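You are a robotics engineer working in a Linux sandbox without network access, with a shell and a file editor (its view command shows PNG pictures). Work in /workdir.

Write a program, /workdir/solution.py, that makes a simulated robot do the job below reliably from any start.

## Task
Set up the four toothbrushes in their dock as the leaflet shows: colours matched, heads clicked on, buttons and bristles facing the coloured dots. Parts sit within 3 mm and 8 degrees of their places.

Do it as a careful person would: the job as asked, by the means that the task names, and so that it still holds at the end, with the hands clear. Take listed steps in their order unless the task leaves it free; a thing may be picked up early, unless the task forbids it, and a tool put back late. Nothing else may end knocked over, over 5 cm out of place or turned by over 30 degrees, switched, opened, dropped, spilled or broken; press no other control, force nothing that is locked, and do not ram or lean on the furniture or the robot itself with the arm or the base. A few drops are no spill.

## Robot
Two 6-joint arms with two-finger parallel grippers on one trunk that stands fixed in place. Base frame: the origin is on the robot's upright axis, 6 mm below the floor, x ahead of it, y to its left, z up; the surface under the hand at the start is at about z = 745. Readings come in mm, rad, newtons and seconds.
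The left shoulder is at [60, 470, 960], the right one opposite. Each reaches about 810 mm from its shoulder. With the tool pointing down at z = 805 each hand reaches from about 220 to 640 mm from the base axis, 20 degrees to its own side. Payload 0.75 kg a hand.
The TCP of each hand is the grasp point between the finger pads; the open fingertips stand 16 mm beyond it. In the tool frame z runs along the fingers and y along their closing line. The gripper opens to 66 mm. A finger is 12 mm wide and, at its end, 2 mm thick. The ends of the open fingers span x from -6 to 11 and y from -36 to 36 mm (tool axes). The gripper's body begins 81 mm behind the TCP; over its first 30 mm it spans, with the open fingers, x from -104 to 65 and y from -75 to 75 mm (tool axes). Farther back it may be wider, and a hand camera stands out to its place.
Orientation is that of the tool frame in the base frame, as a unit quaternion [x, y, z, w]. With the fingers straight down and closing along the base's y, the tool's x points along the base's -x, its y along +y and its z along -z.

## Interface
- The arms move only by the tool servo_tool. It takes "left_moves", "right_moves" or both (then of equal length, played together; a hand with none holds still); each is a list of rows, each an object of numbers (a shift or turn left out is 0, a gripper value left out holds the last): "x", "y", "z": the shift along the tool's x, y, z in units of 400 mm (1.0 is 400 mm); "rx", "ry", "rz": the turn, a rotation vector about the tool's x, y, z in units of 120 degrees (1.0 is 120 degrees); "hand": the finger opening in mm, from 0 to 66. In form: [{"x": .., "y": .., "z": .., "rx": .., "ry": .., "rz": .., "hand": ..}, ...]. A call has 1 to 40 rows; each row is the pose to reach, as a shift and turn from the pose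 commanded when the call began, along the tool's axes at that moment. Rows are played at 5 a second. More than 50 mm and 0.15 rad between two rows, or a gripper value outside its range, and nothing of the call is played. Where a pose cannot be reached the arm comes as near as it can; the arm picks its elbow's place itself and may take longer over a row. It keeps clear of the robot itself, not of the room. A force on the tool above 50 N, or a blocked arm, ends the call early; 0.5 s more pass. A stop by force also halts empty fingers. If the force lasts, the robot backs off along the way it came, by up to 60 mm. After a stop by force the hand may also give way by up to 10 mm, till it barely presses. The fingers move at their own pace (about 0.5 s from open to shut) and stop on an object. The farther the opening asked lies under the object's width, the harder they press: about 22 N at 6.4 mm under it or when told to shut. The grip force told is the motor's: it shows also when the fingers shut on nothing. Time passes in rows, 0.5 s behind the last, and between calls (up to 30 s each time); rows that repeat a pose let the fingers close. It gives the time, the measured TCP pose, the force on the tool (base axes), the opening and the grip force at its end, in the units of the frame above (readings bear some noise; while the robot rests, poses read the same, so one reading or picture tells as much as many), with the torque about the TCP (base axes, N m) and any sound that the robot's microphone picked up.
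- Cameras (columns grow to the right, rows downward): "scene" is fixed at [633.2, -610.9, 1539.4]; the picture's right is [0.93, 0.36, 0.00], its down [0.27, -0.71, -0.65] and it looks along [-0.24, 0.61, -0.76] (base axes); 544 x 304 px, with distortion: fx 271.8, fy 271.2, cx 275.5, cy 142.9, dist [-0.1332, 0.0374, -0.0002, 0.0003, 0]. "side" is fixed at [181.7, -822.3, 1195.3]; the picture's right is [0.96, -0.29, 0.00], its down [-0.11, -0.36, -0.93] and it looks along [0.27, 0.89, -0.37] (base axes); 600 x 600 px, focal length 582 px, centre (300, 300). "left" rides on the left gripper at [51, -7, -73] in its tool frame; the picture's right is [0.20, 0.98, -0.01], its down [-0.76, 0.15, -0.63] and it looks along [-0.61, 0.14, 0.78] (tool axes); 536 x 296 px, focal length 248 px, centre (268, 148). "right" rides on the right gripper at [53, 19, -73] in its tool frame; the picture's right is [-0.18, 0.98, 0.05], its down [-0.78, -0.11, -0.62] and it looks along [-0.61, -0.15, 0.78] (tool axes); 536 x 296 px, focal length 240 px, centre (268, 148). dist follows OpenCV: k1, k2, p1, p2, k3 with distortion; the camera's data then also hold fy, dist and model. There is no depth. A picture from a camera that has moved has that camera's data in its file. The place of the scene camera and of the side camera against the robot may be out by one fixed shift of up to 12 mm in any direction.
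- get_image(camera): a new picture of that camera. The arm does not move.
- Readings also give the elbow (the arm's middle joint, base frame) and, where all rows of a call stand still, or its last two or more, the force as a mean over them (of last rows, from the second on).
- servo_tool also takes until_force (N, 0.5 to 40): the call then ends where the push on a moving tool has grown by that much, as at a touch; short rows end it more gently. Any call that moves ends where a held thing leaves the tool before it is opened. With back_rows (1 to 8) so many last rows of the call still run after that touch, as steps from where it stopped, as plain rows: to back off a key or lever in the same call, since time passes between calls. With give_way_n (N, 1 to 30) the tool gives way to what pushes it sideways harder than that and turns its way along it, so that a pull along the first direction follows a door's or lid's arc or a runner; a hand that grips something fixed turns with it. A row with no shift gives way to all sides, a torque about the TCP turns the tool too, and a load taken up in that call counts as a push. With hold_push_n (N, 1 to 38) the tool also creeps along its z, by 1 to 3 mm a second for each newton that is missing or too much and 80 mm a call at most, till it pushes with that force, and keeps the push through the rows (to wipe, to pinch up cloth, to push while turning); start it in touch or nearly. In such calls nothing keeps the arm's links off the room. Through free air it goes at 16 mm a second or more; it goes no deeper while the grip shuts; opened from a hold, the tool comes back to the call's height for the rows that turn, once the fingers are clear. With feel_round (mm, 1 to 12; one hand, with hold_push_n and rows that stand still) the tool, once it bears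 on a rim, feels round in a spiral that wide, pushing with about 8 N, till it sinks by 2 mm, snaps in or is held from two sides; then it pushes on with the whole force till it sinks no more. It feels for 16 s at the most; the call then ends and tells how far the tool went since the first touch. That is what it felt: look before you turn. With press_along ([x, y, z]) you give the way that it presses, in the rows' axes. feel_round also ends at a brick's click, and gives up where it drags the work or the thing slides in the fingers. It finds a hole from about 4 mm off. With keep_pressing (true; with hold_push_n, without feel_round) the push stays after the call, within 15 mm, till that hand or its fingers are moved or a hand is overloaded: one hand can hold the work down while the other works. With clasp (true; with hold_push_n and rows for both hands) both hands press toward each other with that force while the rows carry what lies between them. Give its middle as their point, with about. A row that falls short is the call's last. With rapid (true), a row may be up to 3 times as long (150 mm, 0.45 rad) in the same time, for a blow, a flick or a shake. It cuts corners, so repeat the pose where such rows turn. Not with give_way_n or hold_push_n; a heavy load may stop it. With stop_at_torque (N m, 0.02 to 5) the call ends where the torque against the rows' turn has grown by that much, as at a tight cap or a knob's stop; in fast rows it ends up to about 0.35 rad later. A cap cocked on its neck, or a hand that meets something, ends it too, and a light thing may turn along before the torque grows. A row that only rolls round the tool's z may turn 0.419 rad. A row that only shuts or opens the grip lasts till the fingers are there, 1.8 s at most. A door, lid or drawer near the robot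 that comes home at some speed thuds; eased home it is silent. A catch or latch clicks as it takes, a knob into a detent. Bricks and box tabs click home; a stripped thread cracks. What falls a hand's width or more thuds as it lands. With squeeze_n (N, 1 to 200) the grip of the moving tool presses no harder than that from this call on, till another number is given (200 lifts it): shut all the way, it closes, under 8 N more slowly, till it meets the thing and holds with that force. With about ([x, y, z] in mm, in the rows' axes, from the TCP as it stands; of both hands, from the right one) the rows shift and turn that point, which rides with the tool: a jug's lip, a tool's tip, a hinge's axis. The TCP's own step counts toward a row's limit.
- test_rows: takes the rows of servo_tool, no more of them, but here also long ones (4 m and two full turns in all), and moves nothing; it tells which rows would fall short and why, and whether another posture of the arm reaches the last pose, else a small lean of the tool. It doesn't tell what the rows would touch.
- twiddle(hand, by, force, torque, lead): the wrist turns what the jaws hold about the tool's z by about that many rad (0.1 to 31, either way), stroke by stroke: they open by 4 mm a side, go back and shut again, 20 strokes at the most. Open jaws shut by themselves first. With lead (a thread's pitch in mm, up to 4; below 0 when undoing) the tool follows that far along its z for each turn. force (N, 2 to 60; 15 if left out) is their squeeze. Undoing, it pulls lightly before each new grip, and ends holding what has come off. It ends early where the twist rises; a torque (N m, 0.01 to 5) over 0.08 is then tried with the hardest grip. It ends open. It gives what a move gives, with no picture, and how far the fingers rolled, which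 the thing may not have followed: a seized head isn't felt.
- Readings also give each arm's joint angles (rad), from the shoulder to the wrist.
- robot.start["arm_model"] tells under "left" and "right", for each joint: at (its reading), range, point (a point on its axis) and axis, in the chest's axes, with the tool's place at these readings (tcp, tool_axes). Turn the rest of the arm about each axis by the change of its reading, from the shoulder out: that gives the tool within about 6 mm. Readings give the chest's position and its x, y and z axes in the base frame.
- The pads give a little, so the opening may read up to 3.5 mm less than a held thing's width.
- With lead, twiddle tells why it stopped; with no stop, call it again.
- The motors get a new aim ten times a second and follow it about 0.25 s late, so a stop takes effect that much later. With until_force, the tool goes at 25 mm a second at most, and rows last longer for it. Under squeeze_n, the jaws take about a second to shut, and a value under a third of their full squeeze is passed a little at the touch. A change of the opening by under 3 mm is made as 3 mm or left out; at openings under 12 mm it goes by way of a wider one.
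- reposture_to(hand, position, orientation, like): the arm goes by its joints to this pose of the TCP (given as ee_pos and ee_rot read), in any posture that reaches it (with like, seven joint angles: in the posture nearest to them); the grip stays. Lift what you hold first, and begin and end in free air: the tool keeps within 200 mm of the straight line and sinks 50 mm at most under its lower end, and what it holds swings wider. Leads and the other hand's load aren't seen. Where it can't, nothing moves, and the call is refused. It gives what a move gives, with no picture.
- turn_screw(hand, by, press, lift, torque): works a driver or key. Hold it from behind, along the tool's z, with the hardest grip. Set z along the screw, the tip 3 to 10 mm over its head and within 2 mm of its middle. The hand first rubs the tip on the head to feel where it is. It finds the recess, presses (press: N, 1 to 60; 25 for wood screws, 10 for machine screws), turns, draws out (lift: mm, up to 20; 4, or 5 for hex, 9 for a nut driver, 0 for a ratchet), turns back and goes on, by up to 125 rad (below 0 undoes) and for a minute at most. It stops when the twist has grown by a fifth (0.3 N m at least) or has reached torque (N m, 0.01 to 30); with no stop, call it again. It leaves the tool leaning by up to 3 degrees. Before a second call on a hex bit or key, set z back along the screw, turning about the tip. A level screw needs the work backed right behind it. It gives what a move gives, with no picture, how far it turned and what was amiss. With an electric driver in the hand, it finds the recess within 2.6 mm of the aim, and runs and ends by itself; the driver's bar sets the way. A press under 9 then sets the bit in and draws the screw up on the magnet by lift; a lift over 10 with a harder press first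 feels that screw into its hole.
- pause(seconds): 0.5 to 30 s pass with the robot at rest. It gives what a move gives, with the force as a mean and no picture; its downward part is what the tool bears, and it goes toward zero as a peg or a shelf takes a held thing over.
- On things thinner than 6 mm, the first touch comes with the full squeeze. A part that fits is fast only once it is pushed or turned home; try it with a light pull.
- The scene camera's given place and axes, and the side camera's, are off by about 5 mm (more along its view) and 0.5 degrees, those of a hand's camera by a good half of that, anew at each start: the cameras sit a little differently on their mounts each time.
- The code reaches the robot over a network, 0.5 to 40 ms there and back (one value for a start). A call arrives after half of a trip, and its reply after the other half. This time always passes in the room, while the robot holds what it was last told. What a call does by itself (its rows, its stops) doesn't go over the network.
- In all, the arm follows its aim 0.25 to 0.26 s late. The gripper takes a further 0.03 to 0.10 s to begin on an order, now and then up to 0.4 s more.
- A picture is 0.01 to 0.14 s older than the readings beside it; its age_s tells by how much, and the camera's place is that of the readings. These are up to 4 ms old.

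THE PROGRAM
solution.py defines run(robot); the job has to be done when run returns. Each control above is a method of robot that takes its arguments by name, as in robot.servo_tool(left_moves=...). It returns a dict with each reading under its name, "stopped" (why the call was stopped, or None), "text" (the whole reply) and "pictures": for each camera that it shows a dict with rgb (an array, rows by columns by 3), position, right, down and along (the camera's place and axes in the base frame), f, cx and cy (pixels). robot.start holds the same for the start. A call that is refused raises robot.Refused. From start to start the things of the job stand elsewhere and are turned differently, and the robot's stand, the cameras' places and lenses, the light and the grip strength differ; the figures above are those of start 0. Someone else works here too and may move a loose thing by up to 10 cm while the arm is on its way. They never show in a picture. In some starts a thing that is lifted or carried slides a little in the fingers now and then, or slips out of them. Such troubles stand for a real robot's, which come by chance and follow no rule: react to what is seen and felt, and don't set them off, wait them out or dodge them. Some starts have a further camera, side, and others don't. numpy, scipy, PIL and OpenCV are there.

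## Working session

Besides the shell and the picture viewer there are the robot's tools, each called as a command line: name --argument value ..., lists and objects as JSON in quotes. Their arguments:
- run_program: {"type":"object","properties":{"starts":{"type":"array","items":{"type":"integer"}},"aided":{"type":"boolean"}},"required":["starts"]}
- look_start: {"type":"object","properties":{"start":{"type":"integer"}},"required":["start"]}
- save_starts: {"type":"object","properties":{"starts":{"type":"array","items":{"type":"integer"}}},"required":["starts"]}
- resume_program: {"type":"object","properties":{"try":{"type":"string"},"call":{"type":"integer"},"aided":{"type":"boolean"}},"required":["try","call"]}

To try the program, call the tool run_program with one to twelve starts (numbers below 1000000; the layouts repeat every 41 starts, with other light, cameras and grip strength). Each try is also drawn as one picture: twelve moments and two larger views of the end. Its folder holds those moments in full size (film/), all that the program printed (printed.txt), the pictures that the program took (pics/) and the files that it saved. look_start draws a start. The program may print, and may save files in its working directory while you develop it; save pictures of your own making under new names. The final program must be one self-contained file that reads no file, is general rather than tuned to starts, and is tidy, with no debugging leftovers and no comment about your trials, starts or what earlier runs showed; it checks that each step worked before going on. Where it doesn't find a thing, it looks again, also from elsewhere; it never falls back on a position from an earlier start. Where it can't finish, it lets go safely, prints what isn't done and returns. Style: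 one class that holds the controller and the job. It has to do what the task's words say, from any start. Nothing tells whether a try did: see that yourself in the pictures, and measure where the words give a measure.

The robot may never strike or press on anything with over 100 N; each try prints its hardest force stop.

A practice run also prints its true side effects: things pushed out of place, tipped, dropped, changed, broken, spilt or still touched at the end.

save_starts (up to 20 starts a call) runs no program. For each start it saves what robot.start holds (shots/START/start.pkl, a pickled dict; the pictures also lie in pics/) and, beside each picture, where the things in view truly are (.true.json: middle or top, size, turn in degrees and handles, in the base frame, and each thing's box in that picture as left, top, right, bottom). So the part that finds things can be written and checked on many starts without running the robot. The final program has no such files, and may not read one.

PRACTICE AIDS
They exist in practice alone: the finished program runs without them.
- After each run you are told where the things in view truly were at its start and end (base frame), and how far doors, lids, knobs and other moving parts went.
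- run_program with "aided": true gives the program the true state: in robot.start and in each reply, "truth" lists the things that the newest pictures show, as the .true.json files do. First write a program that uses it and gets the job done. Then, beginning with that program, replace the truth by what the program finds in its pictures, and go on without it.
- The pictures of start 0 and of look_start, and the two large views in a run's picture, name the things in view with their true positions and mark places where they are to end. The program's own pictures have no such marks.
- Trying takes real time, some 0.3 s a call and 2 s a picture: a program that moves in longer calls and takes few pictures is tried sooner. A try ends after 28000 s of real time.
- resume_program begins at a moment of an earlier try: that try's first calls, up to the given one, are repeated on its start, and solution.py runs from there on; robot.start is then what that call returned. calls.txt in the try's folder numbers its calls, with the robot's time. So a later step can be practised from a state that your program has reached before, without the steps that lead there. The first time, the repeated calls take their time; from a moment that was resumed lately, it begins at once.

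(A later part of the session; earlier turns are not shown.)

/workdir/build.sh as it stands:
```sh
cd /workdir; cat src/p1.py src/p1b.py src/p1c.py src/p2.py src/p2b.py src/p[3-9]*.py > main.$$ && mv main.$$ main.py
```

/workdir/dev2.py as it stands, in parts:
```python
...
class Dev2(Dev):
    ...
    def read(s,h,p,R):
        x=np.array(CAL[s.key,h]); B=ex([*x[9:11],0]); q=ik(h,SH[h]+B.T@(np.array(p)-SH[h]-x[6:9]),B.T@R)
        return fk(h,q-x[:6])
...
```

```bash
cd /workdir && cat src/p5.py; cat tail.py
```

```text
    # ---- Handling the parts ----

    def lose(self, thing, message):
        self.forget(thing)
        raise Setback(message)

    def pick(self, step):
        """Takes a part and lifts it. A handle or head that already stands in its seat is put right there."""
        thing, hand, parent = step.thing, step.hand, step.thing.parent
        thing.tries += 1
        thing.aim, thing.snags, self.snap_heard = step.aim, 0, False

        def grasp(back):
            return self.pose(thing) @ step.grasp @ shift(z=-back)

        planned = grasp(0)
        self.park(OTHER[hand])
        self.travel(hand, self.joints_for(hand, grasp(70)), OPENING[thing.kind])
        if self.look([hand], thing)[0] is False:
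            self.lose(thing, f"the {thing.name} isn't where it was")
        self.reaching[hand] = True
        self.settle(hand, grasp(28), 2, 4)
        if parent and thing in self.heads:
            self.doubt[thing.slot, thing.slot] += standing(0, SPIN["head"])
        if not self.look([hand], thing)[0]:
            self.lose(thing, f"the {thing.name} isn't where it was")
        if norm(untwist(inv(planned) @ grasp(0))[3:]) > 12 * DEG:
            raise Setback(f"the {thing.name} is turned, and needs another grasp")
        self.settle(hand, grasp(8), 1.5, 2.5)
        self.settle(hand, grasp(0), 0.7, 2.5 if thing.kind == "handle" else 1)
        askew = self.misturn(thing)
        self.take_hold(hand, thing)
        if parent and step.base and thing.kind != "ring":
            self.straighten(hand, step.base, self.goals(thing, step.base)[0], -askew)
            return
        thing.clicked = thing.pushed = False
        self.slide(hand, shift(z=55 if parent else 35) @ self.tool(hand))
        if self.check_hold([hand]) is False and thing.tries < 4:
            self.let_go(hand)

    def straighten(self, hand, base, place, angle):
        """Turns the held part in its seat. A loose head is then clicked on; one that is on takes its handle along."""
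        thing = self.held(hand)
        place = place @ turn("z", yaw_of(inv(place) @ self.pose(thing)) + angle)
        if thing.clicked:
            base.rest = base.rest @ turn("z", angle)
        self.slide(hand, self.tool_for(hand, shift(z=(self.pose(thing) - place)[2, 3]) @ place))
        if thing in self.heads and not thing.clicked:
            thing.pushed = True
            self.push_on(hand, thing, self.tool_for(hand, place))
        self.leave(hand, base, [hand])

    def take_hold(self, hand, thing):
        """Shuts the fingers on a part, which they push to their middle."""
        rest = inv(self.tool(hand)) @ self.pose(thing)
        self.grip(hand, 0)
        self.note("gripped", thing.name, self.opening(hand) / self.size, self.reading[hand + "_finger_force"])  # DEV
        if not -5 < self.opening(hand) - 2 * self.size * RADIUS[thing.kind] < 2.5:
            self.grip(hand, OPENING[thing.kind])
            self.lose(thing, f"the fingers didn't get hold of the {thing.name}")
        pads = carry(inv(rest), [(3, 0, 13)])[0]
        rest = shift(y=-carry(rest, [pads * (0, 0, 1)])[0, 1]) @ rest
        self.assume(thing, hand, rest, spread_about(pads, 0.7, (1.5, 1.5, np.hypot(2, self.turn_doubt(thing)))))

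    def check_hold(self, cameras):
        """Looks at what the first of these hands holds, which may have slid in the fingers. Tells whether it is seen."""
        thing = self.held(cameras[0])
        if self.opening(cameras[0]) < 3:
            self.lose(thing, f"the {thing.name} has slipped out of the fingers")
        self.doubt[thing.slot, thing.slot] += 0.01 * self.slacks(thing)[0]
        return self.look(cameras, thing)[0]

    def tool_for(self, hand, pose):
        """The tool's pose that gives the held part this pose."""
        return pose @ inv(self.pose(self.held(hand))) @ self.tool(hand)

    def show_front(self, hand):
        """Shows the held handle's button to the other hand's camera till it is known how the handle is turned."""
        handle = self.held(hand)
        for attempt in range(5):
            if self.turn_doubt(handle) < 1.8:
                return
            self.park(OTHER[hand])
            if attempt:
                poses = np.array([shift(x, -y * SIDE[hand], z) @ turn("z", yaw * DEG) for x, y, z, yaw
                                  in product((300, 400), (60, 180), (60, 190), range(0, 360, 15))])
                q = self.joints_for(hand, self.tool_for(hand, poses))
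                able = (joint_room(q) > 0.1) & (self.clearance(hand, q, 30, self.obstacles(handle), handle) > 30)
                facing = poses[:, :3, 1] @ (0.6 * (attempt % 2), -SIDE[hand], 0) + poses[:, 2, 3] / 1000
                if able.any():
                    self.travel(hand, q[able][facing[able].argmax()])
            front = -self.pose(handle)[:3, 1]
            cameras = self.post_watcher(hand, 65, lambda ways: np.where(ways @ front > 0.68, -3 * ways @ front, np.inf))
            if cameras[1:] and self.check_hold(cameras) and self.turn_doubt(handle) > 1.8:
                angle, plainness = self.panel_turn([self.snap(OTHER[hand])], handle)
                self.note("panel", angle / DEG, plainness)  # DEV
                turned = self.pose(handle) @ turn("z", angle if plainness > 0.19 else 120 * DEG)
                self.assume(handle, hand, inv(self.tool(hand)) @ turned, spread_about((0, 0, BUTTON_Z), 0.7, (1, 1, 8)))
                self.check_hold(cameras)

    def put(self, thing):
        """Carries the held part to its seat, or to a place on the table for a new grasp, and leaves it there.

        A head may spin in the fingers unseen, so at first it is only set on its shaft, where it can be looked at.
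        """
        hand = thing.parent
        thing.snags += 1
        if thing.snags > MOST_SNAGS:
            self.let_go(hand)
            return
        self.park(OTHER[hand])
        step = self.plan(thing, thing.aim if thing.snags < 4 else None)
        if step.cost < np.inf and step.base is self.dock:
            self.show_front(hand)
            self.park(OTHER[hand])
            step = self.plan(thing, thing.aim)
        if step.cost == np.inf:
            raise Setback(f"there is no place to put the {thing.name}")
        base, place = step.base, inv(self.pose(step.base)) @ step.place
        depth = DEPTH[thing.kind] * self.size if base else 0
        self.note("put", thing.name, step.cost, step.chain)  # DEV

        def above(height):
            return shift(z=height) @ self.pose(base) @ place

        def hover(height, tolerance):
            self.settle(hand, self.tool_for(hand, above(height)), tolerance, 1.6, inv(self.tool_for(hand, np.eye(4)))[:3, 3])

        self.travel(hand, self.joints_for(hand, self.tool_for(hand, above(depth + 30))))
        cameras, thing.brought_to = [hand], base
        if base:
            side, front = self.tool(hand)[:3, 1], -self.pose(thing)[:3, 1] * (thing.kind == "handle")
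            cameras = self.post_watcher(hand, 0 if base is self.dock else -25,
                                        lambda ways: -1.5 * abs(ways @ side) - np.minimum(ways @ front, 0.6))
        for height, tolerance in ((depth + 8, 1.5), (depth + 4, 0.6)):
            seen = self.check_hold(cameras)
            if seen is False or base and not seen:
                thing.snags += 1
                raise Setback(f"the {thing.name} can't be seen in the fingers")
            hover(height, tolerance if base else 1.2)
        if base and thing.kind == "ring":
            hover(13, 0.6)
        self.note("entry", thing.name, untwist(inv(above(0)) @ self.pose(thing)))  # DEV
        height = {"handle": -0.3, "ring": 1.5 + 40 * lean_of(place), "head": depth - 6}[thing.kind] if base else -0.3
        if not self.lower(hand, self.tool_for(hand, above(height))) and base:
            raise Setback(f"the {thing.name} didn't go down")
        if base and thing in self.heads:
            self.push_on(hand, thing, self.tool_for(hand, above(0)), short=11)
        self.leave(hand, base, cameras)

    def leave(self, hand, base, cameras):
        """Lets go of a part, draws back and sees that the part has stayed."""
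        thing = self.held(hand)
        self.note("release", thing.name, untwist(inv(self.goals(thing, base)[0]) @ self.pose(thing)) if base else "")  # DEV
        pose = inv(self.pose(base)) @ self.pose(thing)
        spot = self.seat(thing, base)[:3, 3] if base else pose[:3, 3] * (1, 1, 0)
        loose = bool(base) and thing in self.heads and not thing.clicked
        self.grip(hand, OPENING[thing.kind])
        if self.fallen(thing):
            self.assume(thing, None, pose, spread_about((0, 0, HEIGHT[thing.kind] / 2), 2, (4, 4, 15)))
        else:
            degrees = np.hypot(3 if thing.clicked else SPIN[thing.kind], self.turn_doubt(thing))
            self.assume(thing, base, shift(*spot + (0, 0, 7 * loose)) @ turn("z", yaw_of(pose)),
                        standing(0.4, degrees, 4 if loose else 0.3) if base else standing(1.5, degrees))
        if base:
            self.doubt[self.dock.slot, self.dock.slot] += standing(1, 0.4)
            thing.checked = base.checked = False
        if base in self.handles:
            self.doubt[base.slot, base.slot] += standing(0.3, 1)
        self.draw_back(hand)
        if not self.look(cameras, thing)[0]:
            self.lose(thing, f"the {thing.name} didn't stay where it was put")

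    def draw_back(self, hand):
        self.reaching[hand] = False
        self.slide(hand, self.tool(hand) @ shift(z=-70))

    def push(self, hand):
        return self.reading[hand + "_force"][2]

    def lower(self, hand, pose):
        """Lowers the tool to a pose in short steps, and stops where it meets something. Tells whether it got there."""
        left = (self.tool(hand) - pose)[2, 3]
        for _ in range(int(left / 4) + 5):
            self.slide(hand, shift(z=max(left - 5, 0)) @ pose)
            self.note("lower", (self.tool(hand) - pose)[:3, 3], self.reading[hand + "_force"])  # DEV
            before, left = left, (self.tool(hand) - pose)[2, 3]
            if left < 1.3 or self.push(hand) > 7 or before - 0.3 < left < 3:
                break
        return left < 3

    def push_on(self, hand, head, pose, short=-4):
        """Pushes a head down, harder and harder, to just past its snap or so far short of a pose; then eases off."""
        force, steer, last = 0.0, np.zeros(6), False
        with suppress(Setback):
            for _ in range(30):
                left = (self.tool(hand) - pose)[2, 3]
                if last or self.push(hand) > 42 or left < short and not self.snap_heard:
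                    break
                last = self.snap_heard
                self.press(hand, shift(z=left - 2.5) @ pose, force, steer)
                now = self.tool(hand)
                self.note("click", force, (now - pose)[:3, 3], untwist(now @ inv(pose))[3:] / DEG, self.reading[hand + "_force"])  # DEV
                astray = self.joints_for(hand, shift(z=(now - pose)[2, 3]) @ pose) - self.joints(hand)
                steer += 0.5 * np.clip(astray, -0.004, 0.004)
                if (now - pose)[2, 3] > left - 1.5:
                    force += 3.5
            for share in (0.6, 0.25, 0) if force else ():
                self.press(hand, shift(z=(self.tool(hand) - pose)[2, 3]) @ pose, share * force, share * steer)
                self.note("ease", (self.tool(hand) - pose)[:3, 3], self.reading[hand + "_force"])  # DEV
        head.clicked = self.snap_heard

    def press(self, hand, pose, force, steer):
        """Aims the tool at a pose, with the soft joints bent so that it pushes straight down with this force."""
        q = self.joints_for(hand, pose)
        heights = carry(self.tool(hand, q + np.vstack([np.zeros(6), 1e-5 * np.eye(6)])), [(3, 0, 13)])[:, 0, 2]
        self.follow(hand, q[None], steer - force * (heights[1:] - heights[0]) / 1e-5 / STIFFNESS)

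    def press_home(self, head):
        """Where the fingers slid down a head before it clicked, presses on its top with a flat of the shut fingers."""
        handle, head.pushed, self.snap_heard = head.parent, False, False
        head.tries += 1
        choices = list(product(FINGER_FLATS, (0, -8, 8), range(0, 360, 10)))
        holds = np.array([hanging(heading * DEG, (lean + tilt) * DEG) @ turn("z", roll * DEG) @ inv(shift(*point))
                          for (lean, roll, point), tilt, heading in choices])

        def top(height):
            return shift(*carry(self.pose(handle) @ self.seat(head, handle), [(0, 0, HEIGHT["head"] * self.size + height)])[0])

        obstacles = self.obstacles(*(thing for thing in self.things if handle in (thing, thing.parent)))
        costs = {hand: self.handling_costs(head, hand, top(0) @ holds, obstacles) + [abs(tilt) / 20 for _, tilt, _ in choices]
                 for hand in SIDE}
        hand = min(SIDE, key=lambda hand: costs[hand].min())
        if costs[hand].min() == np.inf:
            raise Setback("the top of the head can't be reached")
        hold = holds[costs[hand].argmin()]
        self.note("top", hand, choices[costs[hand].argmin()], costs[hand].min())  # DEV
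        self.park(OTHER[hand])
        self.travel(hand, self.joints_for(hand, top(45) @ hold), OPENING["head"])
        if self.look([hand], head)[0] is False:
            self.lose(head, "the head isn't on its handle any more")
        self.grip(hand, 0)
        self.settle(hand, top(self.pose(head)[2, 3] - self.pose(handle)[2, 3] - HEAD_SEAT * self.size + 5) @ hold, 0.8, 2)
        self.push_on(hand, head, top(0) @ hold)
        if head.clicked:
            self.assume(head, handle, self.seat(head, handle), standing(0.4, 4, 0.3))
        handle.checked = False
        self.slide(hand, shift(z=45) @ self.tool(hand))
        self.grip(hand, OPENING["head"])
        self.look([hand], head)

    def let_go(self, hand):
        """Sets the held part down on whatever is under it."""
        thing = self.held(hand)
        beads = self.beads(thing)
        with suppress(Setback):
            drop = min((beads[:, 2] - beads[:, 3]).min() + 3, lowest(self.tool(hand), fingers(0) + HAND_BODY) - 2)
            self.lower(hand, shift(z=-drop) @ self.tool(hand))
        self.forget(thing)
        self.grip(hand, OPENING[thing.kind])
        self.draw_back(hand)

    def back_off(self, hand):
        """After a setback, finds out whether a hand still holds its part, and gets it into free air."""
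        self.anchor(hand)
        if self.held(hand):
            self.grip(hand, 0)
            if self.opening(hand) < 3:
                self.forget(self.held(hand))
        load = self.held(hand)
        if load and self.clearance(hand, self.joints(hand)[None], self.opening(hand), self.obstacles(load), load) < 15:
            self.slide(hand, shift(z=35) @ self.tool(hand))
        elif not load and self.reaching[hand]:
            self.draw_back(hand)
        if self.crowded(hand, self.joints(hand)):
            self.park(hand)

    # ---- The job ----

    def on(self, base, kind):
        return next((thing for thing in self.known() if thing.parent is base and thing.kind == kind), None)

    def misturn(self, thing):
        """How far a part is turned from facing the dots. A handle and its clicked-on head turn as one, and share this."""
        head = self.on(thing, "head") or thing
        parts = (head, head.parent) if head.clicked and head.parent else (thing,)
        return np.mean([yaw_of(inv(self.pose(self.dock)) @ self.pose(part)) for part in parts])

    def is_home(self, thing):
        """Whether a part sits in its seat as it should."""
        if thing is None or thing.parent in (None, *SIDE):
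            return False
        off = inv(self.pose(thing.parent) @ self.seat(thing, thing.parent)) @ self.pose(thing)
        allowed = 4 if thing.kind == "handle" and not self.on(thing, "ring") else 180 if thing.kind == "ring" else 5.5
        facing = abs(yaw_of(off)) <= allowed * DEG or abs(self.misturn(thing)) < 1.5 * DEG
        return norm(off[:3, 3]) < 2.6 and facing and (thing.clicked or thing.kind != "head")

    def tasks(self):
        """The parts that are due, each with its base. Far seats go first, since the hand leans over the nearer ones."""
        handles = sorted(self.handles, key=lambda handle: -norm(outward(self.pose(self.dock) @ self.seat(handle, self.dock))))
        bare = [handle for handle in handles if handle.parent is self.dock and not self.on(handle, "head")]
        ringed = [handle for handle in bare if self.is_home(self.on(handle, "ring"))]
        for tasks in ([(handle, self.dock) for handle in handles], [(self.rings[handle.colour], handle) for handle in bare],
                      [(head, head.parent) for head in self.heads if head.parent],
                      [(head, handle) for handle in ringed[:1] for head in self.heads if not head.parent]):
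            tasks = [(thing, base) for thing, base in tasks
                     if thing.rest is not None and thing.tries < MOST_TRIES and not self.is_home(thing)]
            if tasks:
                return tasks
        return []

    def next_step(self, tasks):
        """The carry to begin with. Where the parts that are due are hemmed in, it takes a neighbour aside."""
        steps = []
        for thing, base in tasks:
            steps.append(self.plan(thing, base))
            if thing.kind != "head" and steps[-1].first < 2:
                return steps[-1]
        best = min(steps, key=lambda step: step.cost)
        loose = [other for other in self.known()[1:] if other is not best.thing and not other.parent and other.tries < 2]
        alone = self.plan(best.thing, best.aim, loose) if best.first > 3 else best
        if alone.first < best.first - 1.5:
            tool, bodies = (self.pose(best.thing) @ alone.grasp)[None], fingers(OPENING[best.thing.kind]) + HAND_BODY
            for other in sorted(loose, key=lambda other: body_gaps(tool, bodies, self.beads(other))[0])[:3]:
                aside = self.plan(other, None)
                if aside.first < 3:
                    return aside
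        if best.cost == np.inf:
            best.thing.tries += 4
            best.thing.misses += 3
            raise Setback(f"the hands can't get the {best.thing.name} to its seat")
        return best

    def advance(self):
        """Does the next piece of work. Tells whether there was any."""
        load = self.held("left") or self.held("right")
        unchecked = [handle for handle in self.handles if handle.parent is self.dock and not handle.checked]
        tasks = self.tasks() if self.dock.rest is not None else []
        unsure = [handle for handle in unchecked if self.turn_doubt(handle) > 2 and not self.on(handle, "ring")]
        stuck = [head for head, _ in tasks if head.pushed and not head.clicked and abs(self.misturn(head)) < 4 * DEG]
        searches = min((thing.searches for thing in self.things
                        if thing.tries < MOST_TRIES and (thing.rest is None or thing.misses > 2)), default=MOST_SEARCHES)
        if load:
            self.put(load)
        elif searches < (2 if tasks else MOST_SEARCHES):
            self.find_everything()
        elif unsure:
            self.inspect(unsure[0])
        elif stuck:
            self.press_home(stuck[0])
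        elif tasks:
            step = self.next_step(tasks)
            self.note("plan", step.thing.name, step.cost, step.chain)  # DEV
            self.pick(step)
        elif unchecked:
            self.inspect(unchecked[0])
        else:
            return False
        return True

    def attempt(self, action, *arguments):
        """Gives what an action gives, or None after a setback."""
        try:
            return action(*arguments)
        except (Setback, self.robot.Refused) as setback:
            print(f"Setback: {setback}.")  # FINAL
            self.note("SETBACK", setback)  # DEV
            return None

    def run(self):
        self.take_over()
        for _ in range(150):
            going = self.attempt(self.advance)
            if going is False or self.surveys > 24:
                break
            for hand in SIDE if going is None else ():
                self.attempt(self.back_off, hand)
        for hand in SIDE:
            if self.held(hand):
                self.attempt(self.let_go, hand)
            self.attempt(self.park, hand)
        undone = [f"the {kind} of the {COLOUR_NAMES[handle.colour]} toothbrush" for handle in self.handles
                  for kind in ("handle", "ring", "head") if not self.is_home(self.on(handle, kind) if kind != "handle" else handle)]
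        print("Not done: " + ", ".join(undone) + "." if undone else "All four toothbrushes are set up.")


def run(robot):
    ToothbrushJob(robot).run()


import pickle, copy, time, traceback
np.set_printoptions(suppress=True, linewidth=250, precision=2)
def fmt(w):
    if isinstance(w, np.ndarray):
        return str((w * ([1, 1, 1, 1 / DEG, 1 / DEG, 1 / DEG] if w.shape == (6,) else 1)).round(1).tolist()).replace(' ', '')
    return f'{w:.2f}' if isinstance(w, float) else str(w)
class Dev(ToothbrushJob):
    def setup(s):
        s.out = open('log.txt', 'w'); s.looks = []; s.sights = []; s.steps = []; s.moves = []; s.truth = {}; s.calls = 0; s.seen_truth = []; s.last_pic = -9; s.saves = {}
        R = s.robot
        class P:
            Refused = R.Refused
            def __getattr__(_, n):
                def f(**k):
                    s.calls += 1; r = getattr(R, n)(**k)
                    if n == 'get_image':
                        new = r.get('truth') or []; s.seen_truth = new + [t for t in s.seen_truth if t not in new] * (s.last_pic == s.calls - 1); s.last_pic = s.calls
                    return r
                return f
        s.robot = P()
    def keep(s):
        return copy.deepcopy({k: v for k, v in s.__dict__.items() if k not in ('robot', 'out', 'looks', 'sights', 'steps', 'saves', 'moves', 'album')})
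    def snap(s, hand):
        v = super().snap(hand)
        s.looks.append((s.calls, SimpleNamespace(**{k: x for k, x in v.__dict__.items() if k not in ('light', 'layers', 'rgb')}), s.keep()))
        return v
    def err(s, t):
        T = s.seen_truth; c = s.pose(t); s0 = s.size
        mid = carry(c, [s0 * np.array({'handle': (0, -.5, 77), 'ring': (0, 0, 4.35), 'head': (0, -2.5, 37.5), 'dock': (0, 0, 15)}[t.kind])])[0] + (0, 0, s.state[TABLE])
        C = [x for x in T if x['name'].endswith(t.kind) and (t.kind in ('head', 'dock') or x['name'].startswith(t.name[:4]))]
        if not C: return f'{t.name}:-'
        x = min(C, key=lambda x: norm(mid - x['centre']))
        return f"{t.name}:{fmt(mid - x['centre'])}" + (f"y{(yaw_of(c) / DEG - x['yaw'] + 180) % 360 - 180:.0f}" if t.kind != 'ring' else '') + f"t{lean_of(c) / DEG:.0f}/{x.get('tilt')}"
    def note(s, k, *w):
        if k == 'sight':
            t, m, c = w
            if m and (c and t.kind != 'dock' or not m.good and (c or m.gone)): s.sights.append(f"{t.name}{'' if m.good else '!!' if m.gone else '?'} {m.fit:.2f}/{m.contrast:.2f}/{len(m.rows)}{'F' * bool(m.front_seen and t.kind == 'handle')}")
            return
        if k == 'locate': w = (w[0], *[f'{m:.2f}@{p[0,3]:.0f},{p[1,3]:.0f},{p[2,3]:.0f}t{lean_of(p)/DEG:.0f}' for m, p in w[1] if m > .02])
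        if k == 'locate' and len(w) < 2: return
        if k == 'follow': s.moves.append((s.calls, *w)); return
        if k == 'look': s.sights = []; return
        if k == 'step': s.steps.append((s.calls, *w)); return
        if k == 'looked': w = (''.join(h[0] for h in w[0]), '; '.join(s.sights), '|', *[s.err(t) for t in (s.dock, *w[1]) if s.seen_truth])
        if k == 'reply':
            w = [l for l in s.reading['text'].split('\n') if 'heard' in l] + [s.reading['stopped']] * bool(s.reading['stopped'])
            if not w: return
        if k in ('plan', 'found'): s.saves[s.calls] = s.keep()
        print(s.calls, round(s.reading['t']), k, *map(fmt, w), file=s.out, flush=True)
def run(robot):
    J = Dev(robot); J.setup(); t0 = time.time()
    try: J.run()
    except Exception: print(traceback.format_exc()[-400:])
    print('calls', J.calls, 'pics', len(J.looks), 'cpu', round(time.process_time()))
    pickle.dump((J.looks, J.steps, J.saves, J.moves), open('log.pkl', 'wb'))
```

```bash
cd /workdir && cat lt.sh ev.sh && ls runs | tail -15 && sh lt.sh 026_start4377 235 310 230; ls runs/026_start4377; cat runs/026_start4377/printed.txt | head -20
```

```text
# lt.sh RUN from to : compact log
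awk -v a=$2 -v b=$3 '$1>=a && $1<=b' /workdir/runs/*$1/log.txt | grep -v " travel " | sed -E 's/dock:[^ ]* ?//; s/^([0-9]+) [0-9]+/\1/; s/, /,/g' | cut -c1-${4:-170}
grep -E " (DROP|SETBACK|locate|plan) " /workdir/runs/*$1/log.txt | awk -v a=${2:-50} -v b=${3:-9999} '$1>=a && $1<=b' | sed -E 's/^([0-9]+) [0-9]+/\1/; s/, /,/g; s/ 0\.0[0-3]@[^ ]*//g; s/SETBACK/!/; s/[()'"'"']//g' | grep -vE "locate ([a-z]+ )?[a-z]+$" | cut -c1-110
025_start515
025_start66
025_start77
026_start2342
026_start2566
026_start2776
026_start2890
026_start2982
026_start4093
026_start4104
026_start4270
026_start4377
026_start5873
026_start7399
026_start8121
235 lower [-0.1,-0.6,2.3] [1.4,-1.8,1.6]
236 lower [0.1,-0.4,1.1] [1.6,-1.1,4.8]
236 release pink handle [0.4,-0.4,0.8,0.0,-0.1,0.1]
240 looked lr pink handle 0.84/0.57/179; pink handle 0.91/0.92/180 | pink handle:[4.7,-8.0,0.5]y-0t0/0
243 looked r pink handle 0.86/0.83/182F | pink handle:[4.9,-7.9,0.9]y-0t0/0
243 plan purple ring 9.19 [('L',52,8.0)]
249 looked l purple ring 0.97/0.48/62 | purple ring:[4.5,-6.0,0.4]t0/0
251 looked l purple ring 0.94/0.44/64 | purple ring:[4.5,-6.0,0.4]t0/0
258 gripped purple ring 16.98 31.30
260 looked l purple ring 0.79/0.42/52 | purple ring:[6.0,-4.5,0.7]t4/0
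260 put purple ring 10.26 [('L',56,9.3)]
266 looked lr purple ring 0.69/0.38/52; purple ring 0.80/0.81/44 | purple ring:[4.5,-9.1,1.0]t12/16
269 looked lr purple ring 0.73/0.34/52; purple ring 0.64/0.71/44 | purple ring:[5.0,-9.1,0.9]t12/16
277 SETBACK something is in the way of the left hand
283 put purple ring 10.26 [('L',56,9.3)]
288 slack purple ring right 0.66 0.93 [-1.0,-1.1,-0.7,-6.4,4.2,-0.2]
288 looked lr purple ring 0.79/0.38/47; purple ring 0.83/0.75/41 | purple ring:[4.8,-9.2,0.4]t18/16
293 slack purple ring right 0.50 0.74 [-1.5,2.0,-3.7,-2.1,0.7,-0.1]
293 looked lr purple ring!! 0.36/0.01/53; purple ring 0.78/0.72/54 | purple ring:[3.0,-9.7,-0.7]t14/10
293 SETBACK the left arm can't reach that far
295 SETBACK the left arm can't reach that far
298 put purple ring 10.50 [('L',50,0.1),('L',52,8.2)]
301 slack purple ring left 0.50 0.80 [-3.1,-0.8,2.4,4.4,-2.2,0.0]
301 looked l purple ring 0.81/0.26/47 | purple ring:[5.8,-7.1,-1.1]t5/6
305 looked l purple ring 0.81/0.30/47 | purple ring:[5.0,-6.9,-1.2]t0/1
306 entry purple ring [0.1,-0.5,3.3,0.2,-0.1,-0.0]
307 lower [-0.2,0.1,-0.7] [1.8,-0.2,1.5]
307 release purple ring 
310 looked l purple ring 0.89/0.35/62 | purple ring:[6.9,-3.9,0.4]t0/0
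310 plan purple ring 9.36 [('L',52,8.2)]
calls.txt
film
film.png
log.pkl
log.txt
pics
printed.txt
solution.py
All four toothbrushes are set up.
calls 812 pics 185 cpu 139
```

```bash
cd /workdir; cat ed.py; which pyflakes flake8 pylint ruff; python3 -m pyflakes --version
```

```text
def sub(f,a,b):
    f='/workdir/src/'+f+'.py'; s=open(f).read(); assert s.count(a)==1,(s.count(a),a[:70]); open(f,'w').write(s.replace(a,b))
def between(f,a,z,b):
    f='/workdir/src/'+f+'.py'; s=open(f).read(); assert s.count(a)==1,(s.count(a),a[:70]); i=s.index(a); j=s.index(z,i+1) if z else len(s); open(f,'w').write(s[:i]+b+s[j:])which: no pyflakes in (/usr/local/sbin:/usr/local/bin:/usr/sbin:/usr/bin:/sbin:/bin)
which: no flake8 in (/usr/local/sbin:/usr/local/bin:/usr/sbin:/usr/bin:/sbin:/bin)
which: no pylint in (/usr/local/sbin:/usr/local/bin:/usr/sbin:/usr/bin:/sbin:/bin)
which: no ruff in (/usr/local/sbin:/usr/local/bin:/usr/sbin:/usr/bin:/sbin:/bin)
python3.13: No module named pyflakes
```

```bash
cd /workdir && cat > final.sh <<'EOF'
cd /workdir; sh build.sh
python3 - <<'PY'
import re
lines = [l for l in open('main.py').read().split('\n') if '# DEV' not in l]
text = '\n'.join(lines).replace('  # FINAL', '')
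text = re.sub(r'\n\n\n+(?=    )', '\n\n', text)
text = re.sub(r'\n+(?=class |def )', '\n\n\n', text)
open('solution.py', 'w').write(text)
PY
EOF
cat > lint.py <<'EOF'
import ast, sys, re, collections
src = open('solution.py').read(); tree = ast.parse(src)
for i, l in enumerate(src.split('\n'), 1):
    if len(l) > 120: print('long', i, len(l))
    if l != l.rstrip(): print('trail', i)
for f in ast.walk(tree):
    if isinstance(f, ast.FunctionDef):
        st = {n.id for n in ast.walk(f) if isinstance(n, ast.Name) and isinstance(n.ctx, ast.Store)} | {a.arg for a in f.args.args}
        ld = {n.id for n in ast.walk(f) if isinstance(n, ast.Name) and isinstance(n.ctx, ast.Load)}
        u = st - ld - {'_'}
        if u: print('unused', f.name, u)
words = collections.Counter(re.findall(r'[A-Za-z_]\w*', src))
names = {n.name for n in ast.walk(tree) if isinstance(n, (ast.FunctionDef, ast.ClassDef))} | {n.id for s in tree.body if isinstance(s, ast.Assign) for t in s.targets for n in ast.walk(t) if isinstance(n, ast.Name)}
print('once', [n for n in names if words[n] < 2])
kw = {k.arg for n in ast.walk(tree) if isinstance(n, ast.Call) and getattr(n.func, 'id', '') == 'SimpleNamespace' for k in n.keywords}
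kw |= {n.attr for n in ast.walk(tree) if isinstance(n, ast.Attribute) and isinstance(n.ctx, ast.Store)}
at = {n.attr for n in ast.walk(tree) if isinstance(n, ast.Attribute) and isinstance(n.ctx, ast.Load)}
print('fields never read', kw - at)
import builtins
defined = {n.id for n in ast.walk(tree) if isinstance(n, ast.Name) and isinstance(n.ctx, ast.Store)} | names | {a.arg for a in ast.walk(tree) if isinstance(a, ast.arg)} | {(a.asname or a.name) for n in ast.walk(tree) if isinstance(n, (ast.Import, ast.ImportFrom)) for a in n.names} | set(dir(builtins)) | {h.name for h in ast.walk(tree) if isinstance(h, ast.ExceptHandler)}
print('undefined', {n.id for n in ast.walk(tree) if isinstance(n, ast.Name)} - defined)
print('self attrs undefined', {n.attr for n in ast.walk(tree) if isinstance(n, ast.Attribute) and getattr(n.value, 'id', '') == 'self'} - names - kw)
EOF
sh final.sh; python3 lint.py; wc solution.py; grep -n '.\{121,\}' src/*.py | grep -v "# DEV"
```

```text
long 455 123
long 537 121
long 751 122
long 773 126
long 853 122
long 884 126
long 888 127
long 1117 121
long 1268 122
long 1367 121
long 1410 126
long 1448 130
long 1476 121
long 1503 123
long 1577 121
long 1636 125
long 1732 127
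long 1735 126
long 1746 122
long 1787 122
long 1803 126
long 1806 124
long 1823 121
long 1845 121
long 1884 132
unused shoulder {'self'}
once ['PEG_TOP', 'read_pose', '__init__']
fields never read set()
undefined set()
self attrs undefined set()
  1889  12636 104305 solution.py
src/p1c.py:51:    squares = (first[..., :3] ** 2).sum(-1)[..., None] + (second[:, :3] ** 2).sum(1) - 2 * first[..., :3] @ second[:, :3].T
src/p2.py:52:        return q + rates @ np.linalg.solve(rates.T @ rates + 1e4 * np.eye(3), self.reading[hand + "_ee_pos"] - places[0])
src/p2.py:266:        return SimpleNamespace(weight=weight, pull=pull, change=change, edge_rates=rates, fit=fit, contrast=inner - outer,
src/p2.py:289:        groups = [[row for row in rows if norm(row.pose[:2, 3] - seed.pose[:2, 3]) < 60 and list(row.dots) == list(seed.dots)]
src/p2b.py:45:        known = np.vstack([carry_beads(self.pose(self.dock), self.size * np.array(dots)), *map(self.beads, self.known())])
src/p2b.py:76:                tries = tries[scores.argmax()] + np.vstack([np.zeros(7), self.random.normal(size=(150, 7)) * share * spreads])
src/p2b.py:80:            rivals = [self.likeness(views, SimpleNamespace(kind=thing.kind, colour=colour), pose[None]) for colour in range(4)]
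src/p3.py:126:        elbow, wrist = (carry(self.shoulder(hand, self.state), frame[..., None, :3, 3]) for frame in links(hand, q)[2:4])
src/p4.py:71:            if thing in wanted and thing in self.heads and thing.parent not in tuple(SIDE) and self.turn_doubt(thing) > 8:
src/p4.py:171:        posts = [(x, y, z, 25) for x, y in np.unique(np.round(rim[:, :2] / 30), axis=0) * 30 for z in range(20, 200, 40)]
src/p4.py:216:        height = np.where(low, 30, TIP_HEIGHT[thing.kind] + 14 * above_panel) * self.size + (4.9 - corner) * abs(np.sin(lean))
src/p4.py:254:        return [shift(*spot) @ turn("z", yaw * DEG) @ stance for spot, yaw, stance in product(chosen, range(0, 360, 30), stances)]
src/p4.py:282:            below = [other for other in self.things if parent in (other, other.parent)] if parent in self.handles else []
src/p4.py:309:                               grasp=grasps[grasp % len(grasps)], place=places[place], base=base if final[place] else None,
src/p5.py:67:        """Looks at what the first of these hands holds, which may have slid in the fingers. Tells whether it is seen."""
src/p5.py:128:            self.settle(hand, self.tool_for(hand, above(height)), tolerance, 1.6, inv(self.tool_for(hand, np.eye(4)))[:3, 3])
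src/p5.py:229:            return shift(*carry(self.pose(handle) @ self.seat(head, handle), [(0, 0, HEIGHT["head"] * self.size + height)])[0])
src/p5.py:232:        costs = {hand: self.handling_costs(head, hand, top(0) @ holds, obstacles) + [abs(tilt) / 20 for _, tilt, _ in choices]
src/p5.py:244:        self.settle(hand, top(self.pose(head)[2, 3] - self.pose(handle)[2, 3] - HEAD_SEAT * self.size + 5) @ hold, 0.8, 2)
src/p5.py:285:        """How far a part is turned from facing the dots. A handle and its clicked-on head turn as one, and share this."""
src/p5.py:301:        handles = sorted(self.handles, key=lambda handle: -norm(outward(self.pose(self.dock) @ self.seat(handle, self.dock))))
src/p5.py:304:        for tasks in ([(handle, self.dock) for handle in handles], [(self.rings[handle.colour], handle) for handle in bare],
src/p5.py:321:        loose = [other for other in self.known()[1:] if other is not best.thing and not other.parent and other.tries < 2]
src/p5.py:343:                        if thing.tries < MOST_TRIES and (thing.rest is None or thing.misses > 2)), default=MOST_SEARCHES)
src/p5.py:384:                  for kind in ("handle", "ring", "head") if not self.is_home(self.on(handle, kind) if kind != "handle" else handle)]
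```

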